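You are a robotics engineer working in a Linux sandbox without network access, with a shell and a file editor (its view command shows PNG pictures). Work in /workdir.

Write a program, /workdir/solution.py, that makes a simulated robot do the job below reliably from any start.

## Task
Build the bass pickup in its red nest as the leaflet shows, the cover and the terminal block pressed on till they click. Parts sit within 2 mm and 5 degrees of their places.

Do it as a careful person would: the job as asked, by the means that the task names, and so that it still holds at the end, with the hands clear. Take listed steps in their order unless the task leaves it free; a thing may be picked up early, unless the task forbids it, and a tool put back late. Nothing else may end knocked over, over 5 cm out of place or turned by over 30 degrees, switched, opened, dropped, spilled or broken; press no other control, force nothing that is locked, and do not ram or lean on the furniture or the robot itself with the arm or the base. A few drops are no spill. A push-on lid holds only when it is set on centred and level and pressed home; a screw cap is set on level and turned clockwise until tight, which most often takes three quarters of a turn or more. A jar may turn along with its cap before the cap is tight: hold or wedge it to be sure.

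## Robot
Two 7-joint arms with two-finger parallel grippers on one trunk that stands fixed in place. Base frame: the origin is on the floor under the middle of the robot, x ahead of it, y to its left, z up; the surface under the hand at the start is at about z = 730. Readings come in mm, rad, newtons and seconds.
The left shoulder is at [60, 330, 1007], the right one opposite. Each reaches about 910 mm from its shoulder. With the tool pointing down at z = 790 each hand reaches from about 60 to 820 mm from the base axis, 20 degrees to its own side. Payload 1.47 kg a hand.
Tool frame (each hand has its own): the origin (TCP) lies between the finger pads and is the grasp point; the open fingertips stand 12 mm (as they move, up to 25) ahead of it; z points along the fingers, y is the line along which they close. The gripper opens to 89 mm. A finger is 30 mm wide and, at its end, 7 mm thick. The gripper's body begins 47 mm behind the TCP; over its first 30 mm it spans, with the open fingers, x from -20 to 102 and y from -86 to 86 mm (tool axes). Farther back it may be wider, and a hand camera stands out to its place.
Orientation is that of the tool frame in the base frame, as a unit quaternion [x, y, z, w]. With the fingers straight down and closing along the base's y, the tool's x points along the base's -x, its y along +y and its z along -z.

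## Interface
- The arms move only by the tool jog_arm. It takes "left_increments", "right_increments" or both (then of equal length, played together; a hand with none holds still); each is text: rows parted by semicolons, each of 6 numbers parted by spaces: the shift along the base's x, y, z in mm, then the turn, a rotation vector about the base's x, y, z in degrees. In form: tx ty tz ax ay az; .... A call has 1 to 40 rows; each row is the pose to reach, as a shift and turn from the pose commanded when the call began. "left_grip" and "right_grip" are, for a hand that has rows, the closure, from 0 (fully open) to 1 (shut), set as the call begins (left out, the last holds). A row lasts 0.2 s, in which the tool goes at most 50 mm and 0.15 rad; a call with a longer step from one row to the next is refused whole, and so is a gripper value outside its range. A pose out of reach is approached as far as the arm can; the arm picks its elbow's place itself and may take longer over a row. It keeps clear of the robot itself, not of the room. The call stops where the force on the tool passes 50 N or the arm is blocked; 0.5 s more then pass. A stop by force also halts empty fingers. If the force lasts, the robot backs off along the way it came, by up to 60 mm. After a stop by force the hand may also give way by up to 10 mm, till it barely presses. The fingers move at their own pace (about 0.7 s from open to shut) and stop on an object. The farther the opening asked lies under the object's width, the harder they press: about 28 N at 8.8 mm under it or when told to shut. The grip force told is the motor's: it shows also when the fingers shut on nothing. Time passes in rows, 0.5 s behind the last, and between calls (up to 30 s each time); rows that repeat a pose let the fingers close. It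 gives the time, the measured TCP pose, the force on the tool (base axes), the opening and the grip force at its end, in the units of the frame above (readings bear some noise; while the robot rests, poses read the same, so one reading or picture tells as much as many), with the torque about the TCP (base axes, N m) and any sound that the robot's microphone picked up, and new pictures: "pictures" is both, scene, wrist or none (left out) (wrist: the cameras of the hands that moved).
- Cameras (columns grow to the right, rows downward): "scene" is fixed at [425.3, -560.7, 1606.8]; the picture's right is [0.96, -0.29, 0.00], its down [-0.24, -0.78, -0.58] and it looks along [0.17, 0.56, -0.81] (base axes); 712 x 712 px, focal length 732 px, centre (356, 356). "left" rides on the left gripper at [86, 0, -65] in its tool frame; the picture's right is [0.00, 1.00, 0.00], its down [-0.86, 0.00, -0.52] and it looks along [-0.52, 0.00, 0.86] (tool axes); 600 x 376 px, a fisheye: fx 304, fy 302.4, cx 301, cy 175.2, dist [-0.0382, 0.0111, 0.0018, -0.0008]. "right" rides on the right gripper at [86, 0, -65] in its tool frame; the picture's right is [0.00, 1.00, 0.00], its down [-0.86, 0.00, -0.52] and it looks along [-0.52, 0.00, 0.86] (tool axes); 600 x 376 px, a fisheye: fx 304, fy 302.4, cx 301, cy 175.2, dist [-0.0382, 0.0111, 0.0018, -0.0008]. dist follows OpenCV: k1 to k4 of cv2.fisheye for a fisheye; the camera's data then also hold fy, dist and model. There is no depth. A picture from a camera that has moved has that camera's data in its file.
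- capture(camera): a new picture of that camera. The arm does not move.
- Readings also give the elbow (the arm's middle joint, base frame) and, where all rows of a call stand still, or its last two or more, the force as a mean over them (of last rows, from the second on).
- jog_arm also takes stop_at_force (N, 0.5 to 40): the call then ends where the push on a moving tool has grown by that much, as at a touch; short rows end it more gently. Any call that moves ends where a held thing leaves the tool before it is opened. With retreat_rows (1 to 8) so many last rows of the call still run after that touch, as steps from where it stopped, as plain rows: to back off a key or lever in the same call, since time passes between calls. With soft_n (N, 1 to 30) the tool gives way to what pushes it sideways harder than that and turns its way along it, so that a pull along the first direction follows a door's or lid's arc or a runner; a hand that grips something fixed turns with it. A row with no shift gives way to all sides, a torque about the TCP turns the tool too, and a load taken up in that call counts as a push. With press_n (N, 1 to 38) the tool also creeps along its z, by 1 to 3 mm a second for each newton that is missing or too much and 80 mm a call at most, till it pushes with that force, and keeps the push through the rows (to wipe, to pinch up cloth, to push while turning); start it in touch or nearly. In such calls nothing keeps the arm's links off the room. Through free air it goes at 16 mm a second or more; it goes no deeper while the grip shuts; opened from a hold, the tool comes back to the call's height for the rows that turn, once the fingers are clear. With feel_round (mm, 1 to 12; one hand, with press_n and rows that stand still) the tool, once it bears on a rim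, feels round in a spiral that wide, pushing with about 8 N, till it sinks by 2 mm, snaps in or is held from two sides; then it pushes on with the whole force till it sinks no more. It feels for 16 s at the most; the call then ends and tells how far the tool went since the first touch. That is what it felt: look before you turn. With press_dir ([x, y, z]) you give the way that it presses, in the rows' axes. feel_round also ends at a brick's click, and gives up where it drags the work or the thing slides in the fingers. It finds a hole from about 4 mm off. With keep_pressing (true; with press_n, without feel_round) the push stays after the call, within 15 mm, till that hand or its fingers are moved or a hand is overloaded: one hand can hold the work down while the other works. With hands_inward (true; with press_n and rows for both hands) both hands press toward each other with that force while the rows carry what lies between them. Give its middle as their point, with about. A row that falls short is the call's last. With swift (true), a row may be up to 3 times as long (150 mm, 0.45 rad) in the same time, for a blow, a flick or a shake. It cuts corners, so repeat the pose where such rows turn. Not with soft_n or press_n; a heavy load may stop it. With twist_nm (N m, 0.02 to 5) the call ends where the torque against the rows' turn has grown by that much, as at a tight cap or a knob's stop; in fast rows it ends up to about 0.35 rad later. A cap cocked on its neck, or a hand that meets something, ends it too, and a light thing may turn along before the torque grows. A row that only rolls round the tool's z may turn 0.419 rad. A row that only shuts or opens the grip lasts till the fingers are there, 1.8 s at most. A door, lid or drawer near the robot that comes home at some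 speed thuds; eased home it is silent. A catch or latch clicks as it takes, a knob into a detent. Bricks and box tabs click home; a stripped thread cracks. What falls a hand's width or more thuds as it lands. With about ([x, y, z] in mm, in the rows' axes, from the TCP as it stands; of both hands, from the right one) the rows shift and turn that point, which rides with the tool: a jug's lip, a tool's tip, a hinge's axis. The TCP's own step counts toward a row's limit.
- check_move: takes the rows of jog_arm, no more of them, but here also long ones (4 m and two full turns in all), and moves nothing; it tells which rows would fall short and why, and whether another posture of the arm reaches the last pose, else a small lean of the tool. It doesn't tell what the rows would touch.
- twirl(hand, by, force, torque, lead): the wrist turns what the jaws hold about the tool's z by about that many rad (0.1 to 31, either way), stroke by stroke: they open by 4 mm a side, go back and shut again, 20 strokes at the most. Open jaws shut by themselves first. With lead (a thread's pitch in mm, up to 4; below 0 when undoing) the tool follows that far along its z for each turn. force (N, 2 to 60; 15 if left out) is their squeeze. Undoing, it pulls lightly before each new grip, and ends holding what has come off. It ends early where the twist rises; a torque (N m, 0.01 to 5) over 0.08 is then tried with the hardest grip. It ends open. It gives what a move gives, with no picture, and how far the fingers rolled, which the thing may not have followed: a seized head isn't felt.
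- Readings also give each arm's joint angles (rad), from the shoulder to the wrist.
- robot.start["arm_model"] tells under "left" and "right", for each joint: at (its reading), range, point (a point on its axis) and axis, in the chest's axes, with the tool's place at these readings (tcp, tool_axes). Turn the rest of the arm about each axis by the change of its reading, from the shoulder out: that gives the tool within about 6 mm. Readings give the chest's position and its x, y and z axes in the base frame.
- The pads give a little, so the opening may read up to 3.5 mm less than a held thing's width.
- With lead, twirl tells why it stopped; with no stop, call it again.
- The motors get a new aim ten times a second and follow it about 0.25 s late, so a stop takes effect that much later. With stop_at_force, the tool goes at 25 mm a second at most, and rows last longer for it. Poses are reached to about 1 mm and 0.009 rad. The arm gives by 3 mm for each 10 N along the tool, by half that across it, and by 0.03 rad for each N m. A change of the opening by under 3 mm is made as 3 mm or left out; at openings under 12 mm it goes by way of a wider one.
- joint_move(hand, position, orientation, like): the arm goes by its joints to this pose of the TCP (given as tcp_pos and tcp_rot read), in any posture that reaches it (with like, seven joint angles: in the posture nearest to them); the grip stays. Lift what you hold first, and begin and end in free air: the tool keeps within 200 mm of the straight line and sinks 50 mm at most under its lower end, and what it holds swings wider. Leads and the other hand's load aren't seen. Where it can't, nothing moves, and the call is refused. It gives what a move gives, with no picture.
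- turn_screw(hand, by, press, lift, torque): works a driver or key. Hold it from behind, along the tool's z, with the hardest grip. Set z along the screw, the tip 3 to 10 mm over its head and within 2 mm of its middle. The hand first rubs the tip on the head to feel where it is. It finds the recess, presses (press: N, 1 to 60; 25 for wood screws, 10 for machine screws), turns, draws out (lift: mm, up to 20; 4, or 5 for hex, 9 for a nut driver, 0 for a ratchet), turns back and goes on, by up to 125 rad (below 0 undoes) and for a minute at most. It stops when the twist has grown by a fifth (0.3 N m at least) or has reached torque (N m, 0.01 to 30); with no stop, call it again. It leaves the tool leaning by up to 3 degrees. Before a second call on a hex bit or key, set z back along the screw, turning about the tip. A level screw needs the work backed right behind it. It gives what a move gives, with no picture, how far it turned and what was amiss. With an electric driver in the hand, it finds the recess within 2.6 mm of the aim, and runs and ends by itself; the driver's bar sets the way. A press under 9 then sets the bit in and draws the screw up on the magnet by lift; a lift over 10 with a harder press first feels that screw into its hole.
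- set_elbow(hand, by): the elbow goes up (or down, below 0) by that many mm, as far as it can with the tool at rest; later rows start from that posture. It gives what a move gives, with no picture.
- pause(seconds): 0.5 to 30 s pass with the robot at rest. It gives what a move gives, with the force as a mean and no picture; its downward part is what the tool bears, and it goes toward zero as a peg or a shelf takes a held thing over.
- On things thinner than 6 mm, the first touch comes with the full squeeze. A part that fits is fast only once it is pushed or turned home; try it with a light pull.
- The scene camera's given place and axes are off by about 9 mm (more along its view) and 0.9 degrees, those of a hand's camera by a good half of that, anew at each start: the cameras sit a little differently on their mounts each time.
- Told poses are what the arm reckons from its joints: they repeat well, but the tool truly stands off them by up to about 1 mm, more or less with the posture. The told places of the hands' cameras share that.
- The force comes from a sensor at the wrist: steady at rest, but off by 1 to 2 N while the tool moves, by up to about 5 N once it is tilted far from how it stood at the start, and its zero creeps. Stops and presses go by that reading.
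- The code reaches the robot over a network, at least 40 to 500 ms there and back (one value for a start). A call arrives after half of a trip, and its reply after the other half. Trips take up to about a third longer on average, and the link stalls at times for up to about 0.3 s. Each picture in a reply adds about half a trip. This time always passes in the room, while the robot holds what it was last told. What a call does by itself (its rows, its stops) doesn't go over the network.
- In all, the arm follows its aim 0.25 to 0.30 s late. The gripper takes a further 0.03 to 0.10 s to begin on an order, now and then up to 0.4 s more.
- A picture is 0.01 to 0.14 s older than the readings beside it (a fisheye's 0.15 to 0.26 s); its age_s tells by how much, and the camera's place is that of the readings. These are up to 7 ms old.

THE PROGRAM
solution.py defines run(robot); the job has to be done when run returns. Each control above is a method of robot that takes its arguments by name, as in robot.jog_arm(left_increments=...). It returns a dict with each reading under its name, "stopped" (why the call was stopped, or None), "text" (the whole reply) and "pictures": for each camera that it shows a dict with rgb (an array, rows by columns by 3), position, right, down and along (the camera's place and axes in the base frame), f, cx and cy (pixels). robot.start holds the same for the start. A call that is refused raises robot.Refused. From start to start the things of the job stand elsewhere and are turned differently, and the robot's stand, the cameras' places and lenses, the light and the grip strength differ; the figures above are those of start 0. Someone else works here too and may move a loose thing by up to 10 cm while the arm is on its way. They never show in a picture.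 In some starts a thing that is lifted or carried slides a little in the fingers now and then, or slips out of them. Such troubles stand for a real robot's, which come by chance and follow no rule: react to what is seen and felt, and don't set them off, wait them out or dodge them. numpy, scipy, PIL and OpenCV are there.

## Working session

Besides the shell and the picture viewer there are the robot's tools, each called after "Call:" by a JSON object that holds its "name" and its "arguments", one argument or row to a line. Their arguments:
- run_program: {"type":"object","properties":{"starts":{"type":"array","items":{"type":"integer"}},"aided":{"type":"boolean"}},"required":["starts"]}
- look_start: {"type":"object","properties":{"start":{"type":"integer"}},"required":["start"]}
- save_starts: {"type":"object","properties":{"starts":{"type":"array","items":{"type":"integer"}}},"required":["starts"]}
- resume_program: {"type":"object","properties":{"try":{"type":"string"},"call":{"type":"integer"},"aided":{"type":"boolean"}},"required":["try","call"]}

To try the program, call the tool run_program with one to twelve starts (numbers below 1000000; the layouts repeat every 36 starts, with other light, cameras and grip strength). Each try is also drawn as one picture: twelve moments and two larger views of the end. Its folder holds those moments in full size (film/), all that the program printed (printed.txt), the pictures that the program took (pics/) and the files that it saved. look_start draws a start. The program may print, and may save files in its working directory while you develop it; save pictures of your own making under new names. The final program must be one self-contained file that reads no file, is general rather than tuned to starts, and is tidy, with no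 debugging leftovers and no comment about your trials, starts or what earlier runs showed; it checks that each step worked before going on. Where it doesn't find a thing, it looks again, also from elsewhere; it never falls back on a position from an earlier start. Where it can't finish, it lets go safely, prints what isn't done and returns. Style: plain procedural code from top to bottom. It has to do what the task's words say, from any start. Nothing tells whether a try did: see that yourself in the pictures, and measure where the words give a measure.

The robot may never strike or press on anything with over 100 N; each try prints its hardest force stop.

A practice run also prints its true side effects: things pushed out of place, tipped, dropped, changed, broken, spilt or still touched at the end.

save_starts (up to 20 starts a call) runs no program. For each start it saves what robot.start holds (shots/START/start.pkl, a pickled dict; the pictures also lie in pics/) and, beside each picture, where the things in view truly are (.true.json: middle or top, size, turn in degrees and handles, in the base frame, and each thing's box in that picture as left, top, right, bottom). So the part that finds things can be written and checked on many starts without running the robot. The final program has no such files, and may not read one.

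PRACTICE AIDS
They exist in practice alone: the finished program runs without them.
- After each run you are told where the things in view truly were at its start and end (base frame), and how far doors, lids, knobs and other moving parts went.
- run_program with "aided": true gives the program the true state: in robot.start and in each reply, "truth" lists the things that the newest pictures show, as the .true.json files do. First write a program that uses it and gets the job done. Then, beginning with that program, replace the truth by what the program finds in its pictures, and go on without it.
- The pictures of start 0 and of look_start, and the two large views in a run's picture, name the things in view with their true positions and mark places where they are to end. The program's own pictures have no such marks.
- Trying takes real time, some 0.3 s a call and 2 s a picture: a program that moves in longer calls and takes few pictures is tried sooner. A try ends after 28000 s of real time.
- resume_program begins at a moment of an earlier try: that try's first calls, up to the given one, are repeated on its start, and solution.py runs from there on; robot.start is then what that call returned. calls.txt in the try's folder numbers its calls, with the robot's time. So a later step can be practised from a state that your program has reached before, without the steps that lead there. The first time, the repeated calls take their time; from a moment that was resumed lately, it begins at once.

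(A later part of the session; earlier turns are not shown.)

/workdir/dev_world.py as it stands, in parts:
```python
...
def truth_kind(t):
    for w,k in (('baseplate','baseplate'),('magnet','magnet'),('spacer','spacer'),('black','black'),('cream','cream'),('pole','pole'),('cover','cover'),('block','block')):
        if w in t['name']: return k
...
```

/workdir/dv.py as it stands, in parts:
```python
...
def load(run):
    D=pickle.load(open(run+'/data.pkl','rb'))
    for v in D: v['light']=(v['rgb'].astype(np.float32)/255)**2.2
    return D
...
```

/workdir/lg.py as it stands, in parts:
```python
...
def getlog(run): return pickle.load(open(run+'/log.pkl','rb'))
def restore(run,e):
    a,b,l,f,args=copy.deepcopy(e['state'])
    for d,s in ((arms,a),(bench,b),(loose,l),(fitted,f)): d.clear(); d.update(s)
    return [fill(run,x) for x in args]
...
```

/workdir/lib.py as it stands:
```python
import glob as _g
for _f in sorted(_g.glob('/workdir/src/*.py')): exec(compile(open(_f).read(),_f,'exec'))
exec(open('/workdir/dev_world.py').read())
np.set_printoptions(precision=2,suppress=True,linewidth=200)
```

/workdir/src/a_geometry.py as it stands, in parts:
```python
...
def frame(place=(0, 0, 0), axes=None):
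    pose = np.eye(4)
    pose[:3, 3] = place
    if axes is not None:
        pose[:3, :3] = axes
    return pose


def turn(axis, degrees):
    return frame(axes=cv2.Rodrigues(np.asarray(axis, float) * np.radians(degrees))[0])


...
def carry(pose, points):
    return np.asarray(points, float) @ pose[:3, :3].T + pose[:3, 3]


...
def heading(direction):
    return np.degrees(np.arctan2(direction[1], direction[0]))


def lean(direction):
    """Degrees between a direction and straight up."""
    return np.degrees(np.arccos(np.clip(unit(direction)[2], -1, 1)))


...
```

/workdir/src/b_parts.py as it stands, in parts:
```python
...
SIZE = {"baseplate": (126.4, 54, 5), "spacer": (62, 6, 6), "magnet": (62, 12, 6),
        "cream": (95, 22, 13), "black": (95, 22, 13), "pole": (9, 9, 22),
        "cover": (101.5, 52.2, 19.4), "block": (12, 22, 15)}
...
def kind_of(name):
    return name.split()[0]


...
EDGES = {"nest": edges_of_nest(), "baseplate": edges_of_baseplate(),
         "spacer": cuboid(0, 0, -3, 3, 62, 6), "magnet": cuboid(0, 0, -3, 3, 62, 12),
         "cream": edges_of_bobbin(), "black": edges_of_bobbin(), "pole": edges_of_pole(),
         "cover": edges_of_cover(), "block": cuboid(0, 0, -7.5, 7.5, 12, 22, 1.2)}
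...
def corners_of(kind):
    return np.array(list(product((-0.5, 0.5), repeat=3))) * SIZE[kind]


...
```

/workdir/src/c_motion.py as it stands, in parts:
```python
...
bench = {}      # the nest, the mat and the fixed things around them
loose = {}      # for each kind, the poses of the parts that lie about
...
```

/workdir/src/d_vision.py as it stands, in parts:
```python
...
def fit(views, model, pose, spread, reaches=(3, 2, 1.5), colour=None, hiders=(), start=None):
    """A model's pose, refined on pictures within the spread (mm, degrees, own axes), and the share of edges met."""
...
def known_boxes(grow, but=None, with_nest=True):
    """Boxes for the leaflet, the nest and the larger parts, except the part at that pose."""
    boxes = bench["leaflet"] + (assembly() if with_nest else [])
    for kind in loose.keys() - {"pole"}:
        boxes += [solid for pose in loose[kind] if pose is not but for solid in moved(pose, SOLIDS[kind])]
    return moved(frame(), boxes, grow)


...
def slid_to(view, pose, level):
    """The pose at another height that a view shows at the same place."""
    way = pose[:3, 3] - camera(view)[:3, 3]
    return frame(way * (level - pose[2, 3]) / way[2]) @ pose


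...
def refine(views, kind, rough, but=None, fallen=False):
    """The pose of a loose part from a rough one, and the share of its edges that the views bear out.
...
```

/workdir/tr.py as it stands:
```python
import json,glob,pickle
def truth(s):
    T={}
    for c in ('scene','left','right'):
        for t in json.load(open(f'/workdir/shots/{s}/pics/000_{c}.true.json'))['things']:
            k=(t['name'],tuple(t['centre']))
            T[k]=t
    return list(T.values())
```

```bash
cd /workdir && cat > t24.py <<'EOF'
exec(open('/workdir/lg.py').read())
import os
def cases():
    if os.path.exists('/tmp/ex.pkl'): return pickle.load(open('/tmp/ex.pkl','rb'))
    out=[]
    for run in sorted(glob.glob('/workdir/runs/01[356]_*')):
        try: L=getlog(run)
        except Exception: continue
        seen=set()
        for i,e in enumerate(L):
            if e['fn']=='examine' and e['result'] is not None:
                a,b,l,f,(v,k,g)=e['state']; c=[t for t in v['truth'] or [] if truth_kind(t)==k]
                if not c or k in('pole','block'): continue
                t=min(c,key=lambda t:np.linalg.norm(np.array(t['centre'])-e['result'][:3,3]))
                key=(k,tuple(t['centre']))
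                if key in seen and k in('spacer',): continue
                seen.add(key); out.append((run,e,t))
    pickle.dump(out,open('/tmp/ex.pkl','wb')); return out
if __name__=='__main__':
  for run,e,t in sorted(cases(),key=lambda c:c[1]['state'][4][1]):
    v,k,g=restore(run,e)
    if SIZE[k][0]<70: continue
    g=next((p for p in loose[k] if np.allclose(p,g)),g)
    P,s=refine([v],k,g,g)
    mat=bench['nest'][2,3]-22
    lev=min((f+SIZE[k][2]/2 for f in (mat-10,mat,mat+8)),key=lambda z:abs(z-P[2,3]))
    Q=slid_to(v,frame(P[:3,3])@turn(Z,heading(P[:3,0])),lev)
    hiders=[solid for solid in known_boxes(0,g) if np.linalg.norm(solid[0][:3,3]-g[:3,3])<170]
    Q2,s2=fit([v],EDGES[k],Q,[4,4,0.2,0.1,0.1,15],(3,3,2,1.5,1.5),None,hiders)
    print(run[-3:],k,'true tilt %d z %d | free lean %.0f dz %.1f share %.2f | level %.2f ratio %.2f'%(t['tilt'],t['centre'][2],lean(P[:3,2]),P[2,3]-lev,s,s2,s2/s), (P[:2,3]-t['centre'][:2]), (Q2[:2,3]-t['centre'][:2]))
EOF
time python3 t24.py
```

```text
144 baseplate true tilt 0 z 750 | free lean 0 dz -0.8 share 0.60 | level 0.55 ratio 0.92 [-0.5 -1.1] [-0.54 -0.79]
145 baseplate true tilt 8 z 748 | free lean 10 dz -3.8 share 0.48 | level 0.32 ratio 0.66 [ 1.19 -0.44] [-0.18  0.63]
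145 baseplate true tilt 8 z 748 | free lean 9 dz -3.9 share 0.52 | level 0.34 ratio 0.66 [ 0.89 -0.24] [-0.42  0.93]
145 baseplate true tilt 8 z 748 | free lean 10 dz -3.6 share 0.51 | level 0.35 ratio 0.70 [ 1.11 -0.45] [-0.18  0.69]
145 baseplate true tilt 8 z 748 | free lean 10 dz -3.6 share 0.51 | level 0.35 ratio 0.70 [ 1.11 -0.45] [-0.17  0.69]
145 baseplate true tilt 8 z 748 | free lean 10 dz -3.6 share 0.51 | level 0.35 ratio 0.70 [ 1.11 -0.45] [-0.18  0.69]
145 baseplate true tilt 8 z 748 | free lean 9 dz -3.4 share 0.53 | level 0.35 ratio 0.66 [ 0.98 -0.27] [-0.26  0.75]
145 baseplate true tilt 8 z 748 | free lean 8 dz -2.7 share 0.42 | level 0.31 ratio 0.74 [ 0.48 -0.17] [-0.66  0.76]
145 baseplate true tilt 8 z 748 | free lean 7 dz -2.9 share 0.39 | level 0.28 ratio 0.72 [ 0.66 -0.38] [-0.52  0.42]
145 baseplate true tilt 8 z 748 | free lean 6 dz -3.1 share 0.41 | level 0.29 ratio 0.71 [0.59 0.2 ] [-0.75  0.77]
145 baseplate true tilt 8 z 748 | free lean 8 dz -3.2 share 0.41 | level 0.28 ratio 0.68 [0.59 0.  ] [-0.69  0.97]
145 baseplate true tilt 8 z 748 | free lean 8 dz -3.2 share 0.41 | level 0.30 ratio 0.72 [ 0.53 -0.25] [-0.73  0.74]
145 baseplate true tilt 8 z 748 | free lean 7 dz -2.9 share 0.41 | level 0.30 ratio 0.73 [ 0.54 -0.04] [-0.72  0.67]
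146 baseplate true tilt 12 z 747 | free lean 11 dz -3.8 share 0.47 | level 0.30 ratio 0.63 [ 1.26 -0.04] [-1.21  1.25]
146 baseplate true tilt 12 z 747 | free lean 11 dz -3.8 share 0.43 | level 0.21 ratio 0.48 [ 0.96 -0.1 ] [-2.13 -0.43]
146 baseplate true tilt 12 z 747 | free lean 11 dz -3.9 share 0.44 | level 0.23 ratio 0.51 [ 1.04 -0.02] [-1.93  0.43]
146 baseplate true tilt 12 z 747 | free lean 11 dz -3.9 share 0.44 | level 0.23 ratio 0.51 [ 1.04 -0.04] [-1.96  0.34]
146 baseplate true tilt 12 z 747 | free lean 11 dz -3.6 share 0.41 | level 0.27 ratio 0.64 [ 0.79 -0.22] [-1.58  0.86]
146 baseplate true tilt 12 z 747 | free lean 11 dz -3.6 share 0.41 | level 0.27 ratio 0.64 [ 0.77 -0.23] [-1.6   0.85]
146 baseplate true tilt 12 z 747 | free lean 11 dz -3.6 share 0.50 | level 0.34 ratio 0.67 [ 1.01 -0.55] [-1.6  -0.76]
146 baseplate true tilt 12 z 747 | free lean 10 dz -3.7 share 0.50 | level 0.32 ratio 0.65 [ 1.16 -0.38] [-1.31  0.37]
146 baseplate true tilt 12 z 747 | free lean 10 dz -3.8 share 0.50 | level 0.32 ratio 0.65 [ 1.16 -0.37] [-1.33  0.39]
146 baseplate true tilt 12 z 747 | free lean 11 dz -3.6 share 0.49 | level 0.34 ratio 0.68 [ 0.94 -0.57] [-1.59  0.21]
146 baseplate true tilt 12 z 747 | free lean 10 dz -3.5 share 0.51 | level 0.33 ratio 0.64 [ 0.91 -0.66] [-1.52 -0.74]
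146 baseplate true tilt 12 z 747 | free lean 11 dz -3.7 share 0.50 | level 0.34 ratio 0.68 [ 0.84 -0.56] [-1.64  0.2 ]
147 baseplate true tilt 14 z 748 | free lean 15 dz -2.4 share 0.51 | level 0.23 ratio 0.45 [ 2.6  -0.49] [ 0.38 -0.73]
147 baseplate true tilt 14 z 748 | free lean 14 dz -2.4 share 0.48 | level 0.25 ratio 0.52 [ 2.46 -0.37] [-0.11 -0.36]
147 baseplate true tilt 14 z 748 | free lean 14 dz -2.4 share 0.48 | level 0.25 ratio 0.52 [ 2.47 -0.37] [-0.06 -0.38]
147 baseplate true tilt 14 z 748 | free lean 15 dz -2.4 share 0.49 | level 0.24 ratio 0.49 [ 2.31 -0.43] [-0.02 -0.66]
147 baseplate true tilt 14 z 748 | free lean 15 dz -2.5 share 0.49 | level 0.24 ratio 0.49 [ 2.44 -0.44] [-0.03 -0.59]
147 baseplate true tilt 14 z 748 | free lean 15 dz -2.4 share 0.49 | level 0.22 ratio 0.45 [ 2.56 -0.48] [ 0.31 -0.82]
147 baseplate true tilt 14 z 748 | free lean 15 dz -1.5 share 0.56 | level 0.30 ratio 0.53 [ 1.98 -0.31] [ 0.06 -0.58]
147 baseplate true tilt 14 z 748 | free lean 15 dz -1.5 share 0.55 | level 0.28 ratio 0.50 [ 1.99 -0.35] [ 0.32 -0.62]
147 baseplate true tilt 14 z 748 | free lean 15 dz -1.4 share 0.56 | level 0.30 ratio 0.53 [ 2.04 -0.43] [ 0.46 -0.66]
147 baseplate true tilt 14 z 748 | free lean 15 dz -1.3 share 0.55 | level 0.29 ratio 0.52 [ 1.85 -0.21] [ 0.33 -0.49]
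147 baseplate true tilt 14 z 748 | free lean 15 dz -1.2 share 0.56 | level 0.29 ratio 0.52 [ 1.95 -0.03] [ 0.45 -0.28]
147 baseplate true tilt 14 z 748 | free lean 15 dz -1.3 share 0.57 | level 0.29 ratio 0.51 [ 2.04 -0.02] [ 0.48 -0.29]
148 baseplate true tilt 9 z 748 | free lean 11 dz -3.2 share 0.51 | level 0.33 ratio 0.66 [1.06 0.13] [-0.56  1.31]
148 baseplate true tilt 9 z 748 | free lean 11 dz -3.3 share 0.51 | level 0.33 ratio 0.65 [0.96 0.13] [-0.7   1.22]
148 baseplate true tilt 9 z 748 | free lean 11 dz -3.3 share 0.51 | level 0.33 ratio 0.65 [0.97 0.15] [-0.69  1.24]
148 baseplate true tilt 9 z 748 | free lean 11 dz -3.3 share 0.51 | level 0.33 ratio 0.65 [0.97 0.15] [-0.69  1.24]
148 baseplate true tilt 9 z 748 | free lean 11 dz -3.4 share 0.49 | level 0.32 ratio 0.66 [1.1  0.41] [-0.57  1.59]
148 baseplate true tilt 9 z 748 | free lean 11 dz -3.5 share 0.50 | level 0.34 ratio 0.67 [1.05 0.38] [-0.64  1.45]
148 baseplate true tilt 9 z 748 | free lean 8 dz -2.8 share 0.43 | level 0.28 ratio 0.64 [1.61 0.12] [-0.27  0.7 ]
148 baseplate true tilt 9 z 748 | free lean 8 dz -3.0 share 0.44 | level 0.30 ratio 0.67 [ 1.6  -0.04] [-0.18  0.52]
148 baseplate true tilt 9 z 748 | free lean 8 dz -2.8 share 0.42 | level 0.27 ratio 0.65 [1.44 0.14] [-0.32  0.73]
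148 baseplate true tilt 9 z 748 | free lean 8 dz -3.0 share 0.43 | level 0.29 ratio 0.67 [1.5  0.03] [-0.25  0.6 ]
148 baseplate true tilt 9 z 748 | free lean 8 dz -2.8 share 0.44 | level 0.31 ratio 0.69 [1.53 0.1 ] [-0.29  0.67]
148 baseplate true tilt 9 z 748 | free lean 8 dz -2.7 share 0.43 | level 0.29 ratio 0.67 [1.41 0.16] [-0.46  0.64]
149 baseplate true tilt 0 z 750 | free lean 1 dz 0.1 share 0.55 | level 0.54 ratio 0.99 [-0.9   0.68] [-0.91  0.7 ]
150 baseplate true tilt 0 z 750 | free lean 0 dz -0.3 share 0.43 | level 0.43 ratio 0.99 [-1.78  0.77] [-1.72  0.77]
151 baseplate true tilt 0 z 740 | free lean 1 dz 1.5 share 0.30 | level 0.24 ratio 0.81 [37.46 -1.3 ] [39.66 -1.43]
151 baseplate true tilt 0 z 740 | free lean 1 dz 1.2 share 0.30 | level 0.25 ratio 0.83 [27.77 -0.64] [27.82 -0.8 ]
151 baseplate true tilt 0 z 740 | free lean 1 dz 1.2 share 0.31 | level 0.26 ratio 0.84 [26.51 -0.61] [27.6  -0.84]
152 baseplate true tilt 6 z 747 | free lean 6 dz -3.6 share 0.57 | level 0.32 ratio 0.56 [ 1.96 -0.88] [ 2.23 -1.71]
153 baseplate true tilt 6 z 748 | free lean 6 dz -2.0 share 0.54 | level 0.31 ratio 0.57 [1.56 0.38] [0.09 0.27]
154 baseplate true tilt 0 z 750 | free lean 1 dz 0.5 share 0.46 | level 0.44 ratio 0.97 [ 0.33 -0.06] [0.34 0.12]
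155 baseplate true tilt 4 z 755 | free lean 4 dz -3.9 share 0.44 | level 0.19 ratio 0.43 [ 0.3 -0.3] [ 1.3  -2.59]
156 baseplate true tilt 0 z 758 | free lean 1 dz 0.1 share 0.50 | level 0.49 ratio 0.98 [ 0.09 -0.36] [ 0.11 -0.35]
157 baseplate true tilt 0 z 750 | free lean 0 dz -1.0 share 0.52 | level 0.49 ratio 0.93 [-1.2   1.08] [-1.19  1.3 ]
158 baseplate true tilt 0 z 750 | free lean 1 dz 0.3 share 0.47 | level 0.45 ratio 0.97 [-0.44  0.21] [-0.44  0.32]
159 baseplate true tilt 4 z 755 | free lean 4 dz -3.7 share 0.50 | level 0.22 ratio 0.45 [ 0.36 -0.09] [ 1.71 -1.79]
160 baseplate true tilt 8 z 748 | free lean 8 dz -1.5 share 0.57 | level 0.25 ratio 0.43 [ 0.67 -0.69] [ 0.49 -0.33]
161 baseplate true tilt 7 z 746 | free lean 7 dz -3.5 share 0.59 | level 0.32 ratio 0.54 [0.95 0.45] [-0.05 -0.61]
162 baseplate true tilt 0 z 740 | free lean 7 dz 2.1 share 0.13 | level 0.12 ratio 0.98 [ 45.87 -68.69] [ 46.01 -67.24]
162 baseplate true tilt 0 z 740 | free lean 1 dz 1.2 share 0.64 | level 0.58 ratio 0.91 [0.61 0.38] [0.41 0.24]
163 baseplate true tilt 0 z 750 | free lean 1 dz -0.2 share 0.48 | level 0.45 ratio 0.93 [0.38 0.22] [0.08 0.18]
152 baseplate true tilt 6 z 747 | free lean 6 dz -3.7 share 0.56 | level 0.32 ratio 0.58 [ 1.99 -0.98] [ 2.2  -1.74]
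152 baseplate true tilt 35 z 764 | free lean 34 dz 6.7 share 0.50 | level 0.17 ratio 0.34 [ 5.48 -0.9 ] [4.94 1.47]
152 baseplate true tilt 35 z 764 | free lean 34 dz 6.6 share 0.52 | level 0.18 ratio 0.34 [ 5.71 -0.75] [5.19 2.36]
152 baseplate true tilt 35 z 764 | free lean 34 dz 6.6 share 0.52 | level 0.18 ratio 0.34 [ 5.73 -0.75] [5.2  2.37]
152 baseplate true tilt 35 z 764 | free lean 34 dz 6.9 share 0.52 | level 0.17 ratio 0.33 [ 5.53 -0.74] [4.99 2.94]
152 baseplate true tilt 35 z 764 | free lean 34 dz 6.9 share 0.50 | level 0.17 ratio 0.33 [ 5.27 -0.54] [4.66 3.01]
152 baseplate true tilt 35 z 764 | free lean 34 dz 6.4 share 0.52 | level 0.17 ratio 0.33 [ 5.39 -0.7 ] [4.83 2.19]
152 baseplate true tilt 35 z 764 | free lean 35 dz 7.3 share 0.65 | level 0.13 ratio 0.20 [ 5.48 -0.05] [ 8.85 -3.71]
152 baseplate true tilt 35 z 764 | free lean 34 dz 7.0 share 0.57 | level 0.15 ratio 0.26 [ 4.86 -0.02] [ 4.6  -2.76]
152 baseplate true tilt 35 z 764 | free lean 34 dz 7.0 share 0.58 | level 0.15 ratio 0.26 [ 4.8  -0.02] [ 4.55 -2.87]
152 baseplate true tilt 35 z 764 | free lean 34 dz 6.7 share 0.58 | level 0.15 ratio 0.25 [ 4.83 -0.07] [ 4.57 -2.49]
152 baseplate true tilt 35 z 764 | free lean 34 dz 6.6 share 0.58 | level 0.15 ratio 0.25 [ 4.85 -0.11] [ 4.59 -2.59]
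152 baseplate true tilt 35 z 764 | free lean 34 dz 7.0 share 0.57 | level 0.13 ratio 0.23 [ 5.   -0.06] [ 4.79 -3.4 ]
153 baseplate true tilt 6 z 748 | free lean 6 dz -2.2 share 0.55 | level 0.30 ratio 0.54 [1.6 0.1] [0.22 0.1 ]
154 baseplate true tilt 0 z 750 | free lean 1 dz 0.7 share 0.45 | level 0.43 ratio 0.97 [-0.16 -0.16] [-0.11  0.08]
155 baseplate true tilt 4 z 755 | free lean 4 dz -3.9 share 0.43 | level 0.18 ratio 0.42 [-0.28 -0.33] [ 0.47 -2.75]
156 baseplate true tilt 0 z 758 | free lean 1 dz 0.1 share 0.50 | level 0.49 ratio 0.98 [ 0.28 -0.4 ] [ 0.33 -0.37]
157 baseplate true tilt 0 z 750 | free lean 0 dz -1.1 share 0.55 | level 0.50 ratio 0.90 [-0.59  0.31] [-0.57  0.51]
159 baseplate true tilt 4 z 755 | free lean 4 dz 4.0 share 0.51 | level 0.31 ratio 0.61 [0.33 0.25] [-0.2   1.44]
160 baseplate true tilt 8 z 748 | free lean 8 dz -1.4 share 0.58 | level 0.28 ratio 0.48 [ 0.54 -0.48] [ 0.11 -0.39]
161 baseplate true tilt 7 z 746 | free lean 7 dz -3.4 share 0.59 | level 0.32 ratio 0.53 [0.94 0.5 ] [ 0.01 -0.63]
162 baseplate true tilt 8 z 748 | free lean 7 dz -2.4 share 0.55 | level 0.33 ratio 0.60 [ 1.35 -0.02] [ 1.  -0.7]
149 black true tilt 0 z 746 | free lean 1 dz 1.2 share 0.55 | level 0.51 ratio 0.92 [-0.49  0.02] [-0.54  0.73]
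150 black true tilt 0 z 746 | free lean 1 dz -0.1 share 0.59 | level 0.59 ratio 1.00 [-0.09  0.13] [-0.03  0.2 ]
150 black true tilt 0 z 746 | free lean 1 dz 0.5 share 0.53 | level 0.50 ratio 0.95 [-0.3   0.58] [-0.63  0.72]
153 black true tilt 0 z 746 | free lean 2 dz -2.3 share 0.54 | level 0.48 ratio 0.89 [-0.63  0.01] [-0.    0.09]
154 black true tilt 0 z 746 | free lean 2 dz -1.7 share 0.55 | level 0.53 ratio 0.96 [0.7  0.37] [ 0.67 -0.07]
154 black true tilt 0 z 746 | free lean 3 dz -1.3 share 0.60 | level 0.52 ratio 0.87 [ 0.22 -0.15] [ 0.24 -0.43]
154 black true tilt 0 z 746 | free lean 4 dz -2.2 share 0.65 | level 0.54 ratio 0.84 [ 0.3  -1.54] [ 0.67 -0.21]
155 black true tilt 7 z 742 | free lean 9 dz -3.0 share 0.69 | level 0.37 ratio 0.54 [ 1.11 -0.24] [ 2.43 -0.54]
155 black true tilt 2 z 779 | free lean 5 dz 23.5 share 0.66 | level 0.00 ratio 0.00 [-0.99 -1.04] [ -4.27 -12.6 ]
155 black true tilt 2 z 779 | free lean 6 dz 24.2 share 0.65 | level 0.00 ratio 0.00 [-1.17 -0.87] [ -4.5  -12.71]
155 black true tilt 2 z 779 | free lean 4 dz 24.4 share 0.65 | level 0.00 ratio 0.00 [-0.94 -0.51] [ -4.08 -12.49]
155 black true tilt 2 z 779 | free lean 3 dz 24.5 share 0.67 | level 0.00 ratio 0.00 [-0.8  -0.56] [ -4.05 -12.78]
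155 black true tilt 2 z 779 | free lean 4 dz 24.3 share 0.67 | level 0.00 ratio 0.00 [-0.84 -0.73] [ -4.24 -12.75]
155 black true tilt 2 z 779 | free lean 5 dz 23.7 share 0.66 | level 0.00 ratio 0.00 [-0.93 -0.89] [ -4.34 -12.55]
156 black true tilt 0 z 746 | free lean 1 dz 0.6 share 0.48 | level 0.42 ratio 0.87 [-1.   -1.42] [-0.77 -1.06]
157 black true tilt 0 z 746 | free lean 3 dz -0.7 share 0.54 | level 0.53 ratio 0.99 [-0.37  0.99] [-0.07  1.21]
159 black true tilt 22 z 744 | free lean 22 dz -2.5 share 0.63 | level 0.17 ratio 0.27 [ 0.27 -0.12] [-1.38 -0.73]
160 black true tilt 0 z 746 | free lean 1 dz 0.0 share 0.55 | level 0.51 ratio 0.92 [ 0.83 -0.49] [ 0.77 -0.54]
161 black true tilt 0 z 746 | free lean 9 dz -2.3 share 0.65 | level 0.53 ratio 0.83 [0.1  0.41] [-0.4   1.33]
162 black true tilt 0 z 746 | free lean 4 dz -2.2 share 0.71 | level 0.56 ratio 0.79 [ 0.25 -0.37] [-0.05 -0.67]
162 black true tilt 0 z 746 | free lean 4 dz -1.7 share 0.69 | level 0.58 ratio 0.83 [ 0.64 -0.52] [ 0.37 -0.7 ]
162 black true tilt 0 z 746 | free lean 4 dz -1.7 share 0.70 | level 0.58 ratio 0.82 [ 0.55 -0.51] [ 0.29 -0.67]
162 black true tilt 0 z 746 | free lean 4 dz -1.5 share 0.69 | level 0.59 ratio 0.86 [ 0.65 -0.47] [ 0.32 -0.64]
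162 black true tilt 0 z 746 | free lean 4 dz -1.4 share 0.68 | level 0.58 ratio 0.85 [ 0.58 -0.54] [ 0.29 -0.67]
162 black true tilt 0 z 746 | free lean 4 dz -1.5 share 0.69 | level 0.58 ratio 0.85 [ 0.63 -0.47] [ 0.32 -0.62]
162 black true tilt 0 z 746 | free lean 4 dz -1.3 share 0.72 | level 0.63 ratio 0.87 [ 0.51 -0.81] [ 0.21 -0.93]
162 black true tilt 0 z 746 | free lean 4 dz -1.4 share 0.68 | level 0.60 ratio 0.88 [ 0.71 -0.41] [ 0.39 -0.55]
162 black true tilt 0 z 746 | free lean 4 dz -1.4 share 0.64 | level 0.55 ratio 0.86 [ 0.64 -0.53] [ 0.32 -0.65]
162 black true tilt 0 z 746 | free lean 4 dz -1.7 share 0.67 | level 0.57 ratio 0.85 [ 0.43 -0.65] [ 0.14 -0.85]
162 black true tilt 0 z 746 | free lean 4 dz -1.7 share 0.69 | level 0.59 ratio 0.85 [ 0.47 -0.61] [ 0.23 -0.81]
162 black true tilt 0 z 746 | free lean 4 dz -1.7 share 0.69 | level 0.59 ratio 0.85 [ 0.47 -0.6 ] [ 0.22 -0.8 ]
149 cover true tilt 8 z 747 | free lean 9 dz -3.3 share 0.74 | level 0.33 ratio 0.44 [-0.66  0.14] [-0.46  2.45]
149 cover true tilt 8 z 747 | free lean 9 dz -3.1 share 0.72 | level 0.31 ratio 0.44 [-0.44  0.04] [-0.18  2.33]
149 cover true tilt 8 z 747 | free lean 9 dz -3.4 share 0.74 | level 0.31 ratio 0.43 [-0.53  0.02] [-0.21  2.35]
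149 cover true tilt 8 z 747 | free lean 9 dz -3.3 share 0.74 | level 0.33 ratio 0.44 [-0.42  0.03] [-0.18  2.34]
149 cover true tilt 8 z 747 | free lean 8 dz -3.4 share 0.75 | level 0.32 ratio 0.43 [-0.49  0.09] [-0.23  2.32]
149 cover true tilt 8 z 747 | free lean 9 dz -3.3 share 0.75 | level 0.33 ratio 0.45 [-0.54 -0.04] [-0.26  2.2 ]
149 cover true tilt 8 z 747 | free lean 8 dz -3.3 share 0.75 | level 0.27 ratio 0.37 [-0.37 -0.22] [2.34 0.55]
149 cover true tilt 8 z 747 | free lean 8 dz -3.7 share 0.74 | level 0.27 ratio 0.36 [-0.7   0.03] [2.2  0.87]
149 cover true tilt 8 z 747 | free lean 8 dz -3.7 share 0.74 | level 0.27 ratio 0.36 [-0.69  0.03] [2.21 0.87]
149 cover true tilt 8 z 747 | free lean 8 dz -3.7 share 0.74 | level 0.27 ratio 0.36 [-0.69  0.03] [2.21 0.86]
149 cover true tilt 8 z 747 | free lean 8 dz -3.7 share 0.74 | level 0.27 ratio 0.36 [-0.69  0.03] [2.21 0.86]
149 cover true tilt 8 z 747 | free lean 8 dz -3.7 share 0.74 | level 0.27 ratio 0.36 [-0.69  0.03] [2.21 0.86]
150 cover true tilt 8 z 747 | free lean 9 dz -3.7 share 0.68 | level 0.32 ratio 0.47 [-0.87 -0.54] [-0.92  1.82]
150 cover true tilt 8 z 747 | free lean 9 dz -3.7 share 0.70 | level 0.34 ratio 0.48 [-0.99 -0.25] [-1.08  1.94]
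150 cover true tilt 8 z 747 | free lean 9 dz -3.7 share 0.70 | level 0.34 ratio 0.48 [-0.98 -0.26] [-1.07  1.93]
150 cover true tilt 8 z 747 | free lean 8 dz -3.4 share 0.65 | level 0.31 ratio 0.47 [-0.79 -0.22] [-1.13  1.72]
150 cover true tilt 8 z 747 | free lean 9 dz -3.9 share 0.67 | level 0.31 ratio 0.47 [-0.87 -0.43] [-0.87  1.82]
150 cover true tilt 8 z 747 | free lean 10 dz -3.6 share 0.69 | level 0.31 ratio 0.45 [-0.85 -0.33] [-0.94  1.85]
150 cover true tilt 8 z 747 | free lean 8 dz -3.8 share 0.75 | level 0.29 ratio 0.39 [-1.12 -0.  ] [-0.63  1.26]
150 cover true tilt 8 z 747 | free lean 8 dz -3.7 share 0.77 | level 0.29 ratio 0.38 [-1.22 -0.08] [-0.75  1.19]
150 cover true tilt 8 z 747 | free lean 8 dz -3.7 share 0.77 | level 0.30 ratio 0.38 [-1.23 -0.05] [-0.76  1.22]
150 cover true tilt 8 z 747 | free lean 8 dz -3.6 share 0.75 | level 0.28 ratio 0.38 [-1.25  0.05] [-0.81  1.29]
150 cover true tilt 8 z 747 | free lean 8 dz -3.7 share 0.76 | level 0.28 ratio 0.37 [-1.32  0.02] [-0.87  1.29]
150 cover true tilt 8 z 747 | free lean 8 dz -3.5 share 0.73 | level 0.27 ratio 0.38 [-1.19  0.06] [-0.76  1.27]
153 cover true tilt 0 z 750 | free lean 0 dz -0.0 share 0.72 | level 0.71 ratio 0.99 [0.3  0.16] [0.3  0.17]
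154 cover true tilt 0 z 750 | free lean 1 dz -1.3 share 0.75 | level 0.56 ratio 0.76 [ 0.9  -1.71] [ 1.34 -1.6 ]
156 cover true tilt 0 z 750 | free lean 1 dz -0.1 share 0.67 | level 0.63 ratio 0.95 [-0.05 -0.12] [-0.05 -0.11]
157 cover true tilt 10 z 749 | free lean 10 dz -0.7 share 0.69 | level 0.28 ratio 0.40 [ 0.67 -0.12] [0.41 0.28]
159 cover true tilt 0 z 750 | free lean 1 dz -0.4 share 0.69 | level 0.62 ratio 0.90 [0.4  0.03] [0.37 0.11]
160 cover true tilt 8 z 747 | free lean 8 dz -3.6 share 0.74 | level 0.23 ratio 0.30 [-0.8  -1.06] [0.89 0.32]
161 cover true tilt 0 z 750 | free lean 1 dz -0.7 share 0.60 | level 0.52 ratio 0.86 [-0.55  1.06] [-0.64  0.97]
149 cream true tilt 0 z 746 | free lean 1 dz -0.3 share 0.97 | level 0.96 ratio 1.00 [0.05 0.71] [-0.04  0.75]
149 cream true tilt 0 z 746 | free lean 1 dz -0.2 share 0.94 | level 0.91 ratio 0.97 [-0.02  1.  ] [-0.04  0.98]
150 cream true tilt 0 z 746 | free lean 0 dz -0.8 share 0.95 | level 0.93 ratio 0.97 [-0.38  0.66] [-0.38  0.71]
153 cream true tilt 0 z 746 | free lean 1 dz -0.4 share 0.95 | level 0.94 ratio 0.99 [0.47 0.39] [0.42 0.44]
153 cream true tilt 0 z 746 | free lean 1 dz 0.6 share 0.92 | level 0.89 ratio 0.96 [-0.38 -0.47] [-0.72 -0.47]
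154 cream true tilt 0 z 746 | free lean 1 dz -0.1 share 0.91 | level 0.89 ratio 0.98 [ 0.47 -0.48] [ 0.46 -0.52]
155 cream true tilt 0 z 746 | free lean 0 dz -0.5 share 0.95 | level 0.91 ratio 0.97 [0.28 0.24] [0.29 0.16]
156 cream true tilt 0 z 746 | free lean 2 dz -0.8 share 0.95 | level 0.75 ratio 0.79 [-0.47 -0.23] [-0.19 -0.33]
156 cream true tilt 32 z 751 | free lean 31 dz -2.8 share 0.92 | level 0.23 ratio 0.25 [-0.52  0.76] [0.77 2.65]
157 cream true tilt 0 z 746 | free lean 1 dz -0.5 share 0.96 | level 0.95 ratio 0.98 [-0.    0.17] [0.13 0.15]
157 cream true tilt 0 z 746 | free lean 1 dz 0.1 share 0.93 | level 0.90 ratio 0.97 [-0.43  0.12] [-0.33 -0.03]
159 cream true tilt 0 z 746 | free lean 1 dz -0.4 share 0.92 | level 0.90 ratio 0.97 [0.44 0.31] [0.49 0.25]
160 cream true tilt 0 z 746 | free lean 2 dz -0.9 share 0.95 | level 0.90 ratio 0.95 [-0.09 -0.02] [ 0.15 -0.11]
160 cream true tilt 0 z 746 | free lean 1 dz -0.4 share 0.93 | level 0.87 ratio 0.94 [-0.25 -0.86] [-0.22 -0.84]
161 cream true tilt 0 z 746 | free lean 3 dz -0.5 share 0.95 | level 0.81 ratio 0.85 [-0.08  0.66] [-0.23  0.98]
161 cream true tilt 0 z 746 | free lean 1 dz -0.7 share 0.96 | level 0.93 ratio 0.97 [-0.36  1.49] [-0.31  1.32]
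161 cream true tilt 0 z 746 | free lean 0 dz 0.2 share 0.93 | level 0.92 ratio 0.99 [0.49 0.79] [0.3 0.8]
162 cream true tilt 0 z 746 | free lean 1 dz -0.5 share 0.95 | level 0.94 ratio 0.99 [ 0.25 -0.32] [ 0.26 -0.26]
162 cream true tilt 0 z 746 | free lean 1 dz -0.3 share 0.93 | level 0.87 ratio 0.94 [-0.37 -0.39] [-0.4  -0.39]
real	0m33.228s
user	0m32.186s
sys	0m0.768s
```

```bash
cd /workdir && cat > t25.py <<'EOF'
exec(open('/workdir/lg.py').read())
rows={}
for run in sorted(glob.glob('/workdir/runs/01[36]_*')):
    try: L=getlog(run)
    except Exception: continue
    for e in L:
        if e['fn']=='sight_fitted':
            n=e['state'][4][1]; P,s=e['result']; k=kind_of(n)
            err=carry(P,corners_of(k))-corners_of(k)
            rows.setdefault(k,[]).append((run[-3:],np.abs(err[:,0]).max(),np.abs(err[:,1]).max(),err[:,2].min(),err[:,2].max(),s))
for k,r in rows.items():
    A=np.array([x[1:] for x in r]); print(k,len(r),'med',np.median(A,0),'sd',A.std(0))
    print('   ',' | '.join('%s x%.1f y%.1f z%.1f..%.1f s%.2f'%x for x in r if max(x[1],x[2])>1.1 or x[3]<-1.5 or x[4]>1.5))
EOF
python3 t25.py
```

```text
baseplate 13 med [ 0.56  0.56 -0.49  0.91  0.53] sd [0.31 0.28 0.37 0.42 0.09]
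    151 x0.8 y1.4 z-0.4..1.0 s0.25 | 157 x1.3 y0.8 z0.5..1.5 s0.54
spacer 23 med [ 0.15  0.21 -0.96 -0.47  0.56] sd [0.15 0.1  0.81 0.95 0.12]
    150 x0.1 y0.3 z-1.5..-1.0 s0.57 | 151 x0.2 y0.5 z-1.7..-1.2 s0.02 | 155 x0.1 y0.2 z-3.2..-3.0 s0.68 | 156 x0.1 y0.2 z-2.0..-1.2 s0.55 | 157 x0.4 y0.2 z-1.8..-1.0 s0.53 | 160 x0.4 y0.1 z0.3..2.2 s0.53
magnet 11 med [ 0.34  0.21 -1.03 -0.6   0.56] sd [0.11 0.15 0.96 0.87 0.07]
    149 x0.4 y0.2 z-2.0..-0.6 s0.65 | 153 x0.1 y0.6 z-3.0..-2.2 s0.53 | 156 x0.3 y0.4 z-2.6..-1.3 s0.61
cream 11 med [ 0.43  0.28 -0.29  0.52  0.94] sd [0.25 0.2  0.37 0.29 0.02]
    
black 12 med [ 0.57  0.64 -0.03  0.91  0.52] sd [0.23 0.27 0.56 1.66 0.08]
    155 x0.8 y0.4 z-0.5..4.1 s0.55 | 155 x0.9 y0.7 z0.3..3.5 s0.59 | 157 x1.0 y1.0 z1.5..5.3 s0.49
pole 76 med [ 0.03  0.05 -0.08 -0.08  0.57] sd [0.04 0.07 4.03 4.03 0.12]
    150 x0.1 y0.0 z13.8..13.8 s0.39 | 153 x0.0 y0.0 z8.9..8.9 s0.28 | 154 x0.0 y0.0 z-1.6..-1.6 s0.57 | 156 x0.0 y0.0 z2.0..2.0 s0.60 | 157 x0.0 y0.1 z-1.6..-1.6 s0.73 | 157 x0.1 y0.0 z18.9..18.9 s0.85 | 159 x0.1 y0.1 z1.6..1.6 s0.76 | 159 x0.0 y0.1 z-1.5..-1.5 s0.49 | 159 x0.1 y0.1 z-1.6..-1.6 s0.72 | 160 x0.1 y0.2 z17.6..17.6 s0.89 | 160 x0.1 y0.2 z17.0..17.0 s0.86 | 161 x0.0 y0.0 z-2.0..-2.0 s0.65 | 161 x0.0 y0.1 z-1.5..-1.5 s0.29
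cover 7 med [ 0.38  0.7  -0.51  0.72  0.67] sd [0.6  0.23 0.32 0.28 0.02]
    154 x1.7 y0.7 z-0.0..0.9 s0.68 | 160 x1.7 y0.9 z-0.2..0.5 s0.65
block 5 med [ 0.65  0.27 -1.16 -0.53  0.81] sd [0.07 0.08 0.39 0.53 0.11]
    159 x0.6 y0.4 z-1.9..-1.7 s0.83
```

```bash
cd /workdir && python3 summ.py runs/016_start157 runs/016_start160 runs/016_start153 | grep -E "==|pole|black" | cut -c1-420
```

```text
== runs/016_start157
355 black :  x v0.1 T(l t26 c9.2) h.56 h.51 v0.9 in(-0.3,-0.2,4.3/4.9) fit(0.6,0.4,3.4;-0.1,-2.2).49 fit(0.2,-0.1,-0.1;-0.1,0.1).61
386 pole 1 :  x v-0.5 T(r t-0 c2.2) h.46 h.40 v0.2 in(0.1,0.2,2.5/3.7) fit(-0.0,-0.0,0.1;0.0,0.0).60
412 pole 2 :  x v0.5 T(r t-0 c2.1) h.67 h.74 vT0.8 in(-0.1,-0.5,3.0/3.7) fit(0.0,0.0,-0.5;0.0,0.0).57
437 pole 3 :  x v0.2 T(r t-0 c2.1) h.54 h.70 v0.5 in(0.3,0.2,2.8/3.7) fit(0.1,-0.2,-0.1;0.0,0.0).42
468 pole 4 :  x v-0.1 T(r t7 c2.7) h.56 h.63 vT17.0 feel[0.1,-2.0,-14.3] in(0.5,-1.7,4.7/3.7) fit(-0.0,0.0,-0.9;0.0,0.0).48
493 pole 5 :  x v-0.0 T(r t-0 c1.9) h.54 h.52 v0.5 in(0.3,0.2,2.7/3.7) fit(-0.0,0.1,-1.6;0.0,0.0).73
528 pole 6 :  x v-0.0 T(r t-0 c2.1) h.73 h.65 v0.5 in(0.3,-0.0,2.7/3.7) fit(0.1,-0.0,18.9;0.0,0.0).85 fit(0.0,-0.0,-1.4;0.0,0.0).60
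555 pole 7 :  x v0.2 T(r t7 c2.9) h.53 h.53 v0.0 in(0.2,-0.2,2.3/3.7) fit(0.0,0.2,-0.5;0.0,0.0).69
581 pole 8 :  x v-0.2 T(r t-0 c2.1) h.60 h.66 v0.1 in(-0.3,-0.4,2.4/3.7) fit(-0.0,0.1,-0.3;0.0,0.0).62
== runs/016_start160
348 black :  x v-0.4 T(r t-6 c2.9) h.71 h.72 v0.9 in(0.4,0.4,4.3/4.9) fit(0.3,0.6,-0.1;-0.3,-0.4).58
375 pole 1 :  x v-0.7 T(r t-0 c2.2) h.49 h.46 v0.8 in(-0.0,0.1,3.0/3.7) fit(0.0,-0.0,0.0;0.0,0.0).47
401 pole 2 :  x v-0.3 T(r t-0 c2.1) h.60 h.71 v1.2 in(0.7,-0.0,3.4/3.7) fit(0.1,0.1,0.2;0.0,0.0).65
428 pole 3 :  x v-0.5 T(r t7 c2.7) h.49 h.53 vT1.0 in(0.3,0.5,3.3/3.7) fit(-0.0,0.1,0.0;0.0,0.0).39
454 pole 4 :  x v0.2 T(r t-0 c2.1) h.63 h.63 v0.7 in(0.0,-0.0,3.0/3.7) fit(-0.0,-0.0,0.5;0.0,0.0).41
481 pole 5 :  x v-0.6 T(r t-0 c1.9) h.50 h.50 v0.9 in(0.2,-0.1,3.1/3.7) fit(-0.0,0.1,-1.0;0.0,0.0).64
517 pole 6 :  x v-0.3 T(r t-0 c2.1) h.63 h.57 vT1.5 in(0.3,-0.4,3.7/3.7) fit(0.1,-0.2,17.6;0.0,0.0).89 fit(-0.0,-0.0,0.3;0.0,0.0).59
552 pole 7 :  x v0.2 T(r t-0 c2.1) h.68 h.62 v0.1 in(0.3,0.1,2.3/3.7) fit(0.1,-0.2,17.0;0.0,0.0).86 fit(0.1,-0.2,-0.6;0.0,0.0).57
580 pole 8 :  x v-0.2 T(r t-0 c2.1) h.63 h.60 vT13.4 feel[-0.2,-0.5,-12.9] in(0.1,0.2,2.9/3.7) fit(-0.0,0.1,-1.3;0.0,0.0).58
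== runs/016_start153
311 black :  x v-0.2 T(l t18 c5.9) h.35 h.40 vT2.5 in(-0.3,0.1,5.9/4.9) fit(0.4,-0.4,0.7;-0.0,-0.3).46
362 pole 1 :  x v-0.2 T(r t7 c2.6) h.36(-4.4,-4.0,-12.0) !{'oached as far as the arm can': 'row 3 (row 3: the arm i! h.42(0.6,-0.1,5.1) vT11.4 feel[-0.9,-1.4,-6.0] feel[-2.2,0.3,-6.6] in(-3.1,-1.1,1.0/3.7) fit(0.1,-0.0,-0.0;0.0,0.0).63
389 pole 2 :  x v-0.3 T(r t7 c2.9) h.66 h.74 vT14.3 feel[-0.7,-1.8,-13.5] in(0.2,-1.9,3.0/3.7) fit(0.0,-0.0,0.1;0.0,0.0).52
412 pole 3 :  x v-0.2 T(r t-0 c2.5) h.66 h.65 v1.4 in(0.1,0.0,3.7/3.7) fit(-0.0,-0.1,0.7;0.0,0.0).55
437 pole 4 :  x v0.1 T(r t-0 c2.2) h.70 h.66 vT14.5 feel[-1.0,0.0,-13.2] in(-0.4,-0.1,3.5/3.7) fit(0.0,-0.0,-0.1;0.0,0.0).78
467 pole 5 :  x v0.3 T(r t-0 c2.1) h.61 h.59 vT13.7 feel[-0.9,-1.7,0.1] in(-1.1,-1.3,2.4/3.7) fit(0.2,0.0,-0.4;0.0,0.0).56
491 pole 6 :  x v-0.5 T(r t-0 c2.1) h.57 h.58 vT1.2 in(0.1,0.1,3.4/3.7) fit(0.1,0.2,-1.0;0.0,0.0).61
515 pole 7 :  x v0.8 T(r t-0 c2.1) h.58 h.52 v0.2 in(0.6,0.0,2.4/3.7) fit(0.0,0.1,-0.3;0.0,0.0).61
545 pole 8 :  x v-0.1 T(r t-0 c2.1) h.42 h.50 v1.1 in(0.5,-0.5,3.4/3.7) fit(0.0,-0.0,8.9;0.0,0.0).28 fit(-0.1,0.3,-0.2;0.0,0.0).56
```

```bash
cd /workdir && grep -l "held thing left" runs/01[356]_*/log.txt | while read f; do echo "== $f"; grep -n -B3 -A3 "held thing left" $f | grep -v "sight_\|press_home" | cut -c1-200 | head -14; done 2>/dev/null | grep -v "^--" | head -70
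```

```text
== runs/013_start144/log.txt
19- 104.5 c31 examine spacer #31 [667.15 216.83 750.39] d[-1.86  1.11 -0.4 ] lean 0
20- 109.6 c34 lower free left [ 0.42 -0.95  0.19] F [ 0.4 -0.2  0.1]
21- 112.7 c36 take spacer left tilt -0 cost 4.4 drop 0.0 open 16 seat False w 5.7 
22: 114.7 c37    ! the held thing left the tool  F [ 0.6  0.3 -0.4] w 0.0
23- 114.7 c37 set_down spacer False
24- 118.6 c39 search_near spacer True
25- 122.8 c40    ! the arm was blocked  F [-0.4 -0.5  0.2] w 88.8
== runs/013_start150/log.txt
17- 106.0 c29 examine spacer #29 [616.58 266.09 750.22] d[ 0.41  0.74 -0.29] lean 0
18- 110.5 c32 lower free left [ 0.12 -0.07 -0.8 ] F [0.1 0.1 0.5]
19- 113.2 c34 take spacer left tilt -0 cost 0.9 drop 0.0 open 16 seat True w 5.5 
20: 115.7 c35    ! the held thing left the tool  F [0.2 0.2 0.1] w 0.0
21- 115.7 c35 insert spacer 1 lost
22- 119.1 c37 search_near spacer True
23- 121.2 c38 examine spacer #38 [642.49 127.09 741.87] d[ 0.37  5.87 -8.56] lean 0
== runs/016_start152/log.txt
4-  60.5 c15 examine baseplate #15 [442.99 162.02 738.17] d[ 0.47 -0.21 -2.26] lean 6
5-  65.5 c18 lower free left [-0.66 -0.55 -0.22] F [-0.1 -0.4 -0.1]
6-  68.7 c20 take baseplate left tilt 4 cost 0.3 drop 0.0 open 64 seat True w 54.0 
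7:  71.5 c21    ! the held thing left the tool  F [0.3 0.  0. ] w 0.0
8-  71.5 c21 insert baseplate lost
9-  84.2 c24 judge baseplate [598.55  85.91 756.48  26.89 -26.95 -85.65] 0.96
10-  84.2 c24 judge baseplate [600.78  85.13 736.04  -3.26   0.47 -88.9 ] 0.68
== runs/016_start153/log.txt
208- 578.5 c254 lower touch left [0.58 0.16 3.04] F [ 0.1 -0.6  2.2]
209- 581.3 c255    !  {'heard': 'snap'} F [-3.9 -3.4 23.7] w 34.5
210: 582.9 c256    ! the held thing left the tool  F [ 0.7 -0.5  1.3] w 36.8
== runs/016_start154/log.txt
201- 622.5 c235 lower touch left [ 0.18 -0.14  3.13] F [0.5 0.5 1.2]
202- 625.7 c236    !  {'heard': 'snap'} F [-4.4 -3.7 22.5] w 38.8
203: 627.6 c237    ! the held thing left the tool  F [0.4 0.7 0. ] w 36.8
== runs/016_start156/log.txt
56- 245.7 c73 examine cream #73 [811.53 218.77 745.47] d[0.69 0.85 0.1 ] lean 2
57- 251.6 c76 lower free left [ 0.1  -0.75  0.38] F [ 0.1  0.4 -0.1]
58- 255.4 c78 take cream left tilt 25 cost 15.5 drop 0.0 open 56 seat False w 22.3 
59: 259.5 c79    ! the held thing left the tool  F [ 0.   0.3 -0.2] w 0.0
60- 259.5 c79 set_down cream False
61- 278.1 c84 judge cream [627.61  73.57 749.18  25.71  14.55  57.95] 0.89
62- 278.1 c84 search_near cream True [627.61  73.57 749.18  25.71  14.55  57.95]
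194- 631.0 c233 lower touch left [-0.17 -0.35  3.08] F [ 0.2 -0.6  0.5]
195- 633.6 c234    !  {'heard': 'snap'} F [-5.  -6.1 23.3] w 34.0
196: 635.5 c235    ! the held thing left the tool  F [ 0.5 -0.6 -0.2] w 36.8
== runs/016_start157/log.txt
220- 621.7 c262 lower touch left [-0.07  0.16  2.92] F [-0.9  0.   0.3]
221- 624.1 c263    !  {'heard': 'snap'} F [-5.7 -3.1 21.8] w 35.9
222: 625.9 c264    ! the held thing left the tool  F [-1.   0.  -0.5] w 37.2
== runs/016_start161/log.txt
17- 105.0 c29 examine spacer #29 [666.07 365.95 750.22] d[ 0.14  1.   -0.74] lean 0
18- 110.2 c32 lower free left [0.19 0.25 0.1 ] F [-0.3  0.1  0.1]
19- 112.9 c34 take spacer left tilt -0 cost 1.2 drop 0.0 open 16 seat True w 5.6 
20: 115.3 c35    ! the held thing left the tool  F [-0.3  0.1  0.1] w 0.0
21- 115.3 c35 insert spacer 1 lost
22- 126.8 c38 judge spacer [670.29 338.26 747.79  11.82  -7.9  112.7 ] 0.88
23- 126.8 c38 judge spacer [575.47 255.85 742.02   0.    -2.18  -0.36] 0.84
207- 601.4 c245 lower touch left [ 0.28 -0.09  2.82] F [-1.  -0.6  1.4]
208- 603.8 c246    !  {'heard': 'snap'} F [-8.5  4.1 22.7] w 34.9
209: 605.6 c247    ! the held thing left the tool  F [-0.9 -0.5  0.5] w 36.4
```

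```bash
cd /workdir && rm -rf src_old3 && cp -r src src_old3 && grep -n "without\|assembly(" src/*.py | cut -c1-150 && cat t_plan.py | head -50 && cat mkstate.py
```

```text
src/c_motion.py:25:def assembly(without=()):
src/c_motion.py:28:        if name not in without:
src/c_motion.py:37:    boxes = bench["floors"] + bench["leaflet"] + bench["racks"] + assembly()
src/d_vision.py:329:    boxes = bench["leaflet"] + (assembly() if with_nest else [])
src/d_vision.py:509:def sight_assembly(view, hiders):
src/d_vision.py:519:                      hiders=hiders + moved(frame(), assembly(), -0.4))
src/d_vision.py:525:    mend, _ = sight_assembly(view, hiders)
src/d_vision.py:530:                  hiders=hiders + moved(mend, assembly(), -0.4))
src/d_vision.py:556:    hiders = moved(seat @ inverse(seat_of(name)), assembly(), -0.4)
exec(open('lib.py').read())
from tr import truth
import sys,time
def dry(s):
    session.clear(); session['failed']=[]; out=[]; t0=time.process_time()
    for h in HANDS: arms[h]=dict(arms.get(h,{'offset':np.zeros(3)}),told=shift(400,470*SIDE[h],950)@DOWN)
    for name in SEATS:
        k=kind_of(name); line=name[:3]; odd=False
        if not loose.get(k): out.append(name+' missing'); fitted[name]=SEATS[name]; continue
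        pose=loose[k][0]
        for it in range(6):
            m=plan(name,pose)
            if not m: line+=' FAIL'; odd=True; loose[k].pop(0); fitted[name]=SEATS[name]; break
            session['hand']=m['hand']; put=m['goal']@m['grasp']; arms[m['hand']]['told']=put
            sk=heading((inverse(pose)@m['take']@inverse(m['grasp']))[:3,0]) if k!='pole' else 0
            line+=' %s%d/%d(%.0f,d%.0f%s%s)'%(m['hand'][0].upper(),lean(-m['take'][:3,2])*np.sign(m['take'][2,0]),lean(-put[:3,2])*np.sign(put[2,0]),m['cost'],m['drop'],',sk%d'%round(sk) if abs(sk)>1 else '',',x' if m['width']!=SIZE[k][1] else '')
            if m.get('seat'): loose[k].pop(0); fitted[name]=SEATS[name]; odd|=m['cost']>7; break
            odd=True; pose=m['goal']; r=roll_of(pose); pose=shift(*pose[:2,3],bench['nest'][2,3]-NEST_HEIGHT+half_height(k,turn(Y,r)))@turn(Z,heading(pose[:3,1])-90)@turn(Y,r); loose[k][0]=pose
        else: line+=' LOOP'; loose[k].pop(0); fitted[name]=SEATS[name]
        if odd: out.append(line)
    print(s,bench['nest'][:2,3].round(),'%.0fs'%(time.process_time()-t0),' | '.join(out))
if __name__=='__main__':
  for s in map(int,sys.argv[1:]):
    world_from_truth(truth(s)); dry(s)
# mkstate.py run start call-id  -> writes state.py holding the logged state nearest before that view id
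import sys,base64,zlib
exec(open('/workdir/lg.py').read())
run=rundir(int(sys.argv[1]),int(sys.argv[2])); cid=int(sys.argv[3])
L=getlog(run)
E=[e for e in L if isinstance(e['state'][4][0],dict) and e['state'][4][0].get('id')==cid]
blob=base64.b64encode(zlib.compress(pickle.dumps([(e['fn'],e['state'],e['result']) for e in E]))).decode()
open('/workdir/state.py','w').write('\n\nimport pickle,base64,zlib\nSTATE=pickle.loads(zlib.decompress(base64.b64decode(%r)))\n'%blob+'''
def load_state(robot):
    for d,s in zip((arms,bench,loose,fitted),STATE[0][1]): d.clear(); d.update(s)
    session.update(robot=robot,failed=[],hand=STATE[0][1][4][0]['hand']); note(robot.start)
np.set_printoptions(precision=2, suppress=True, linewidth=200)
''')
print([e['fn'] for e in E])
```

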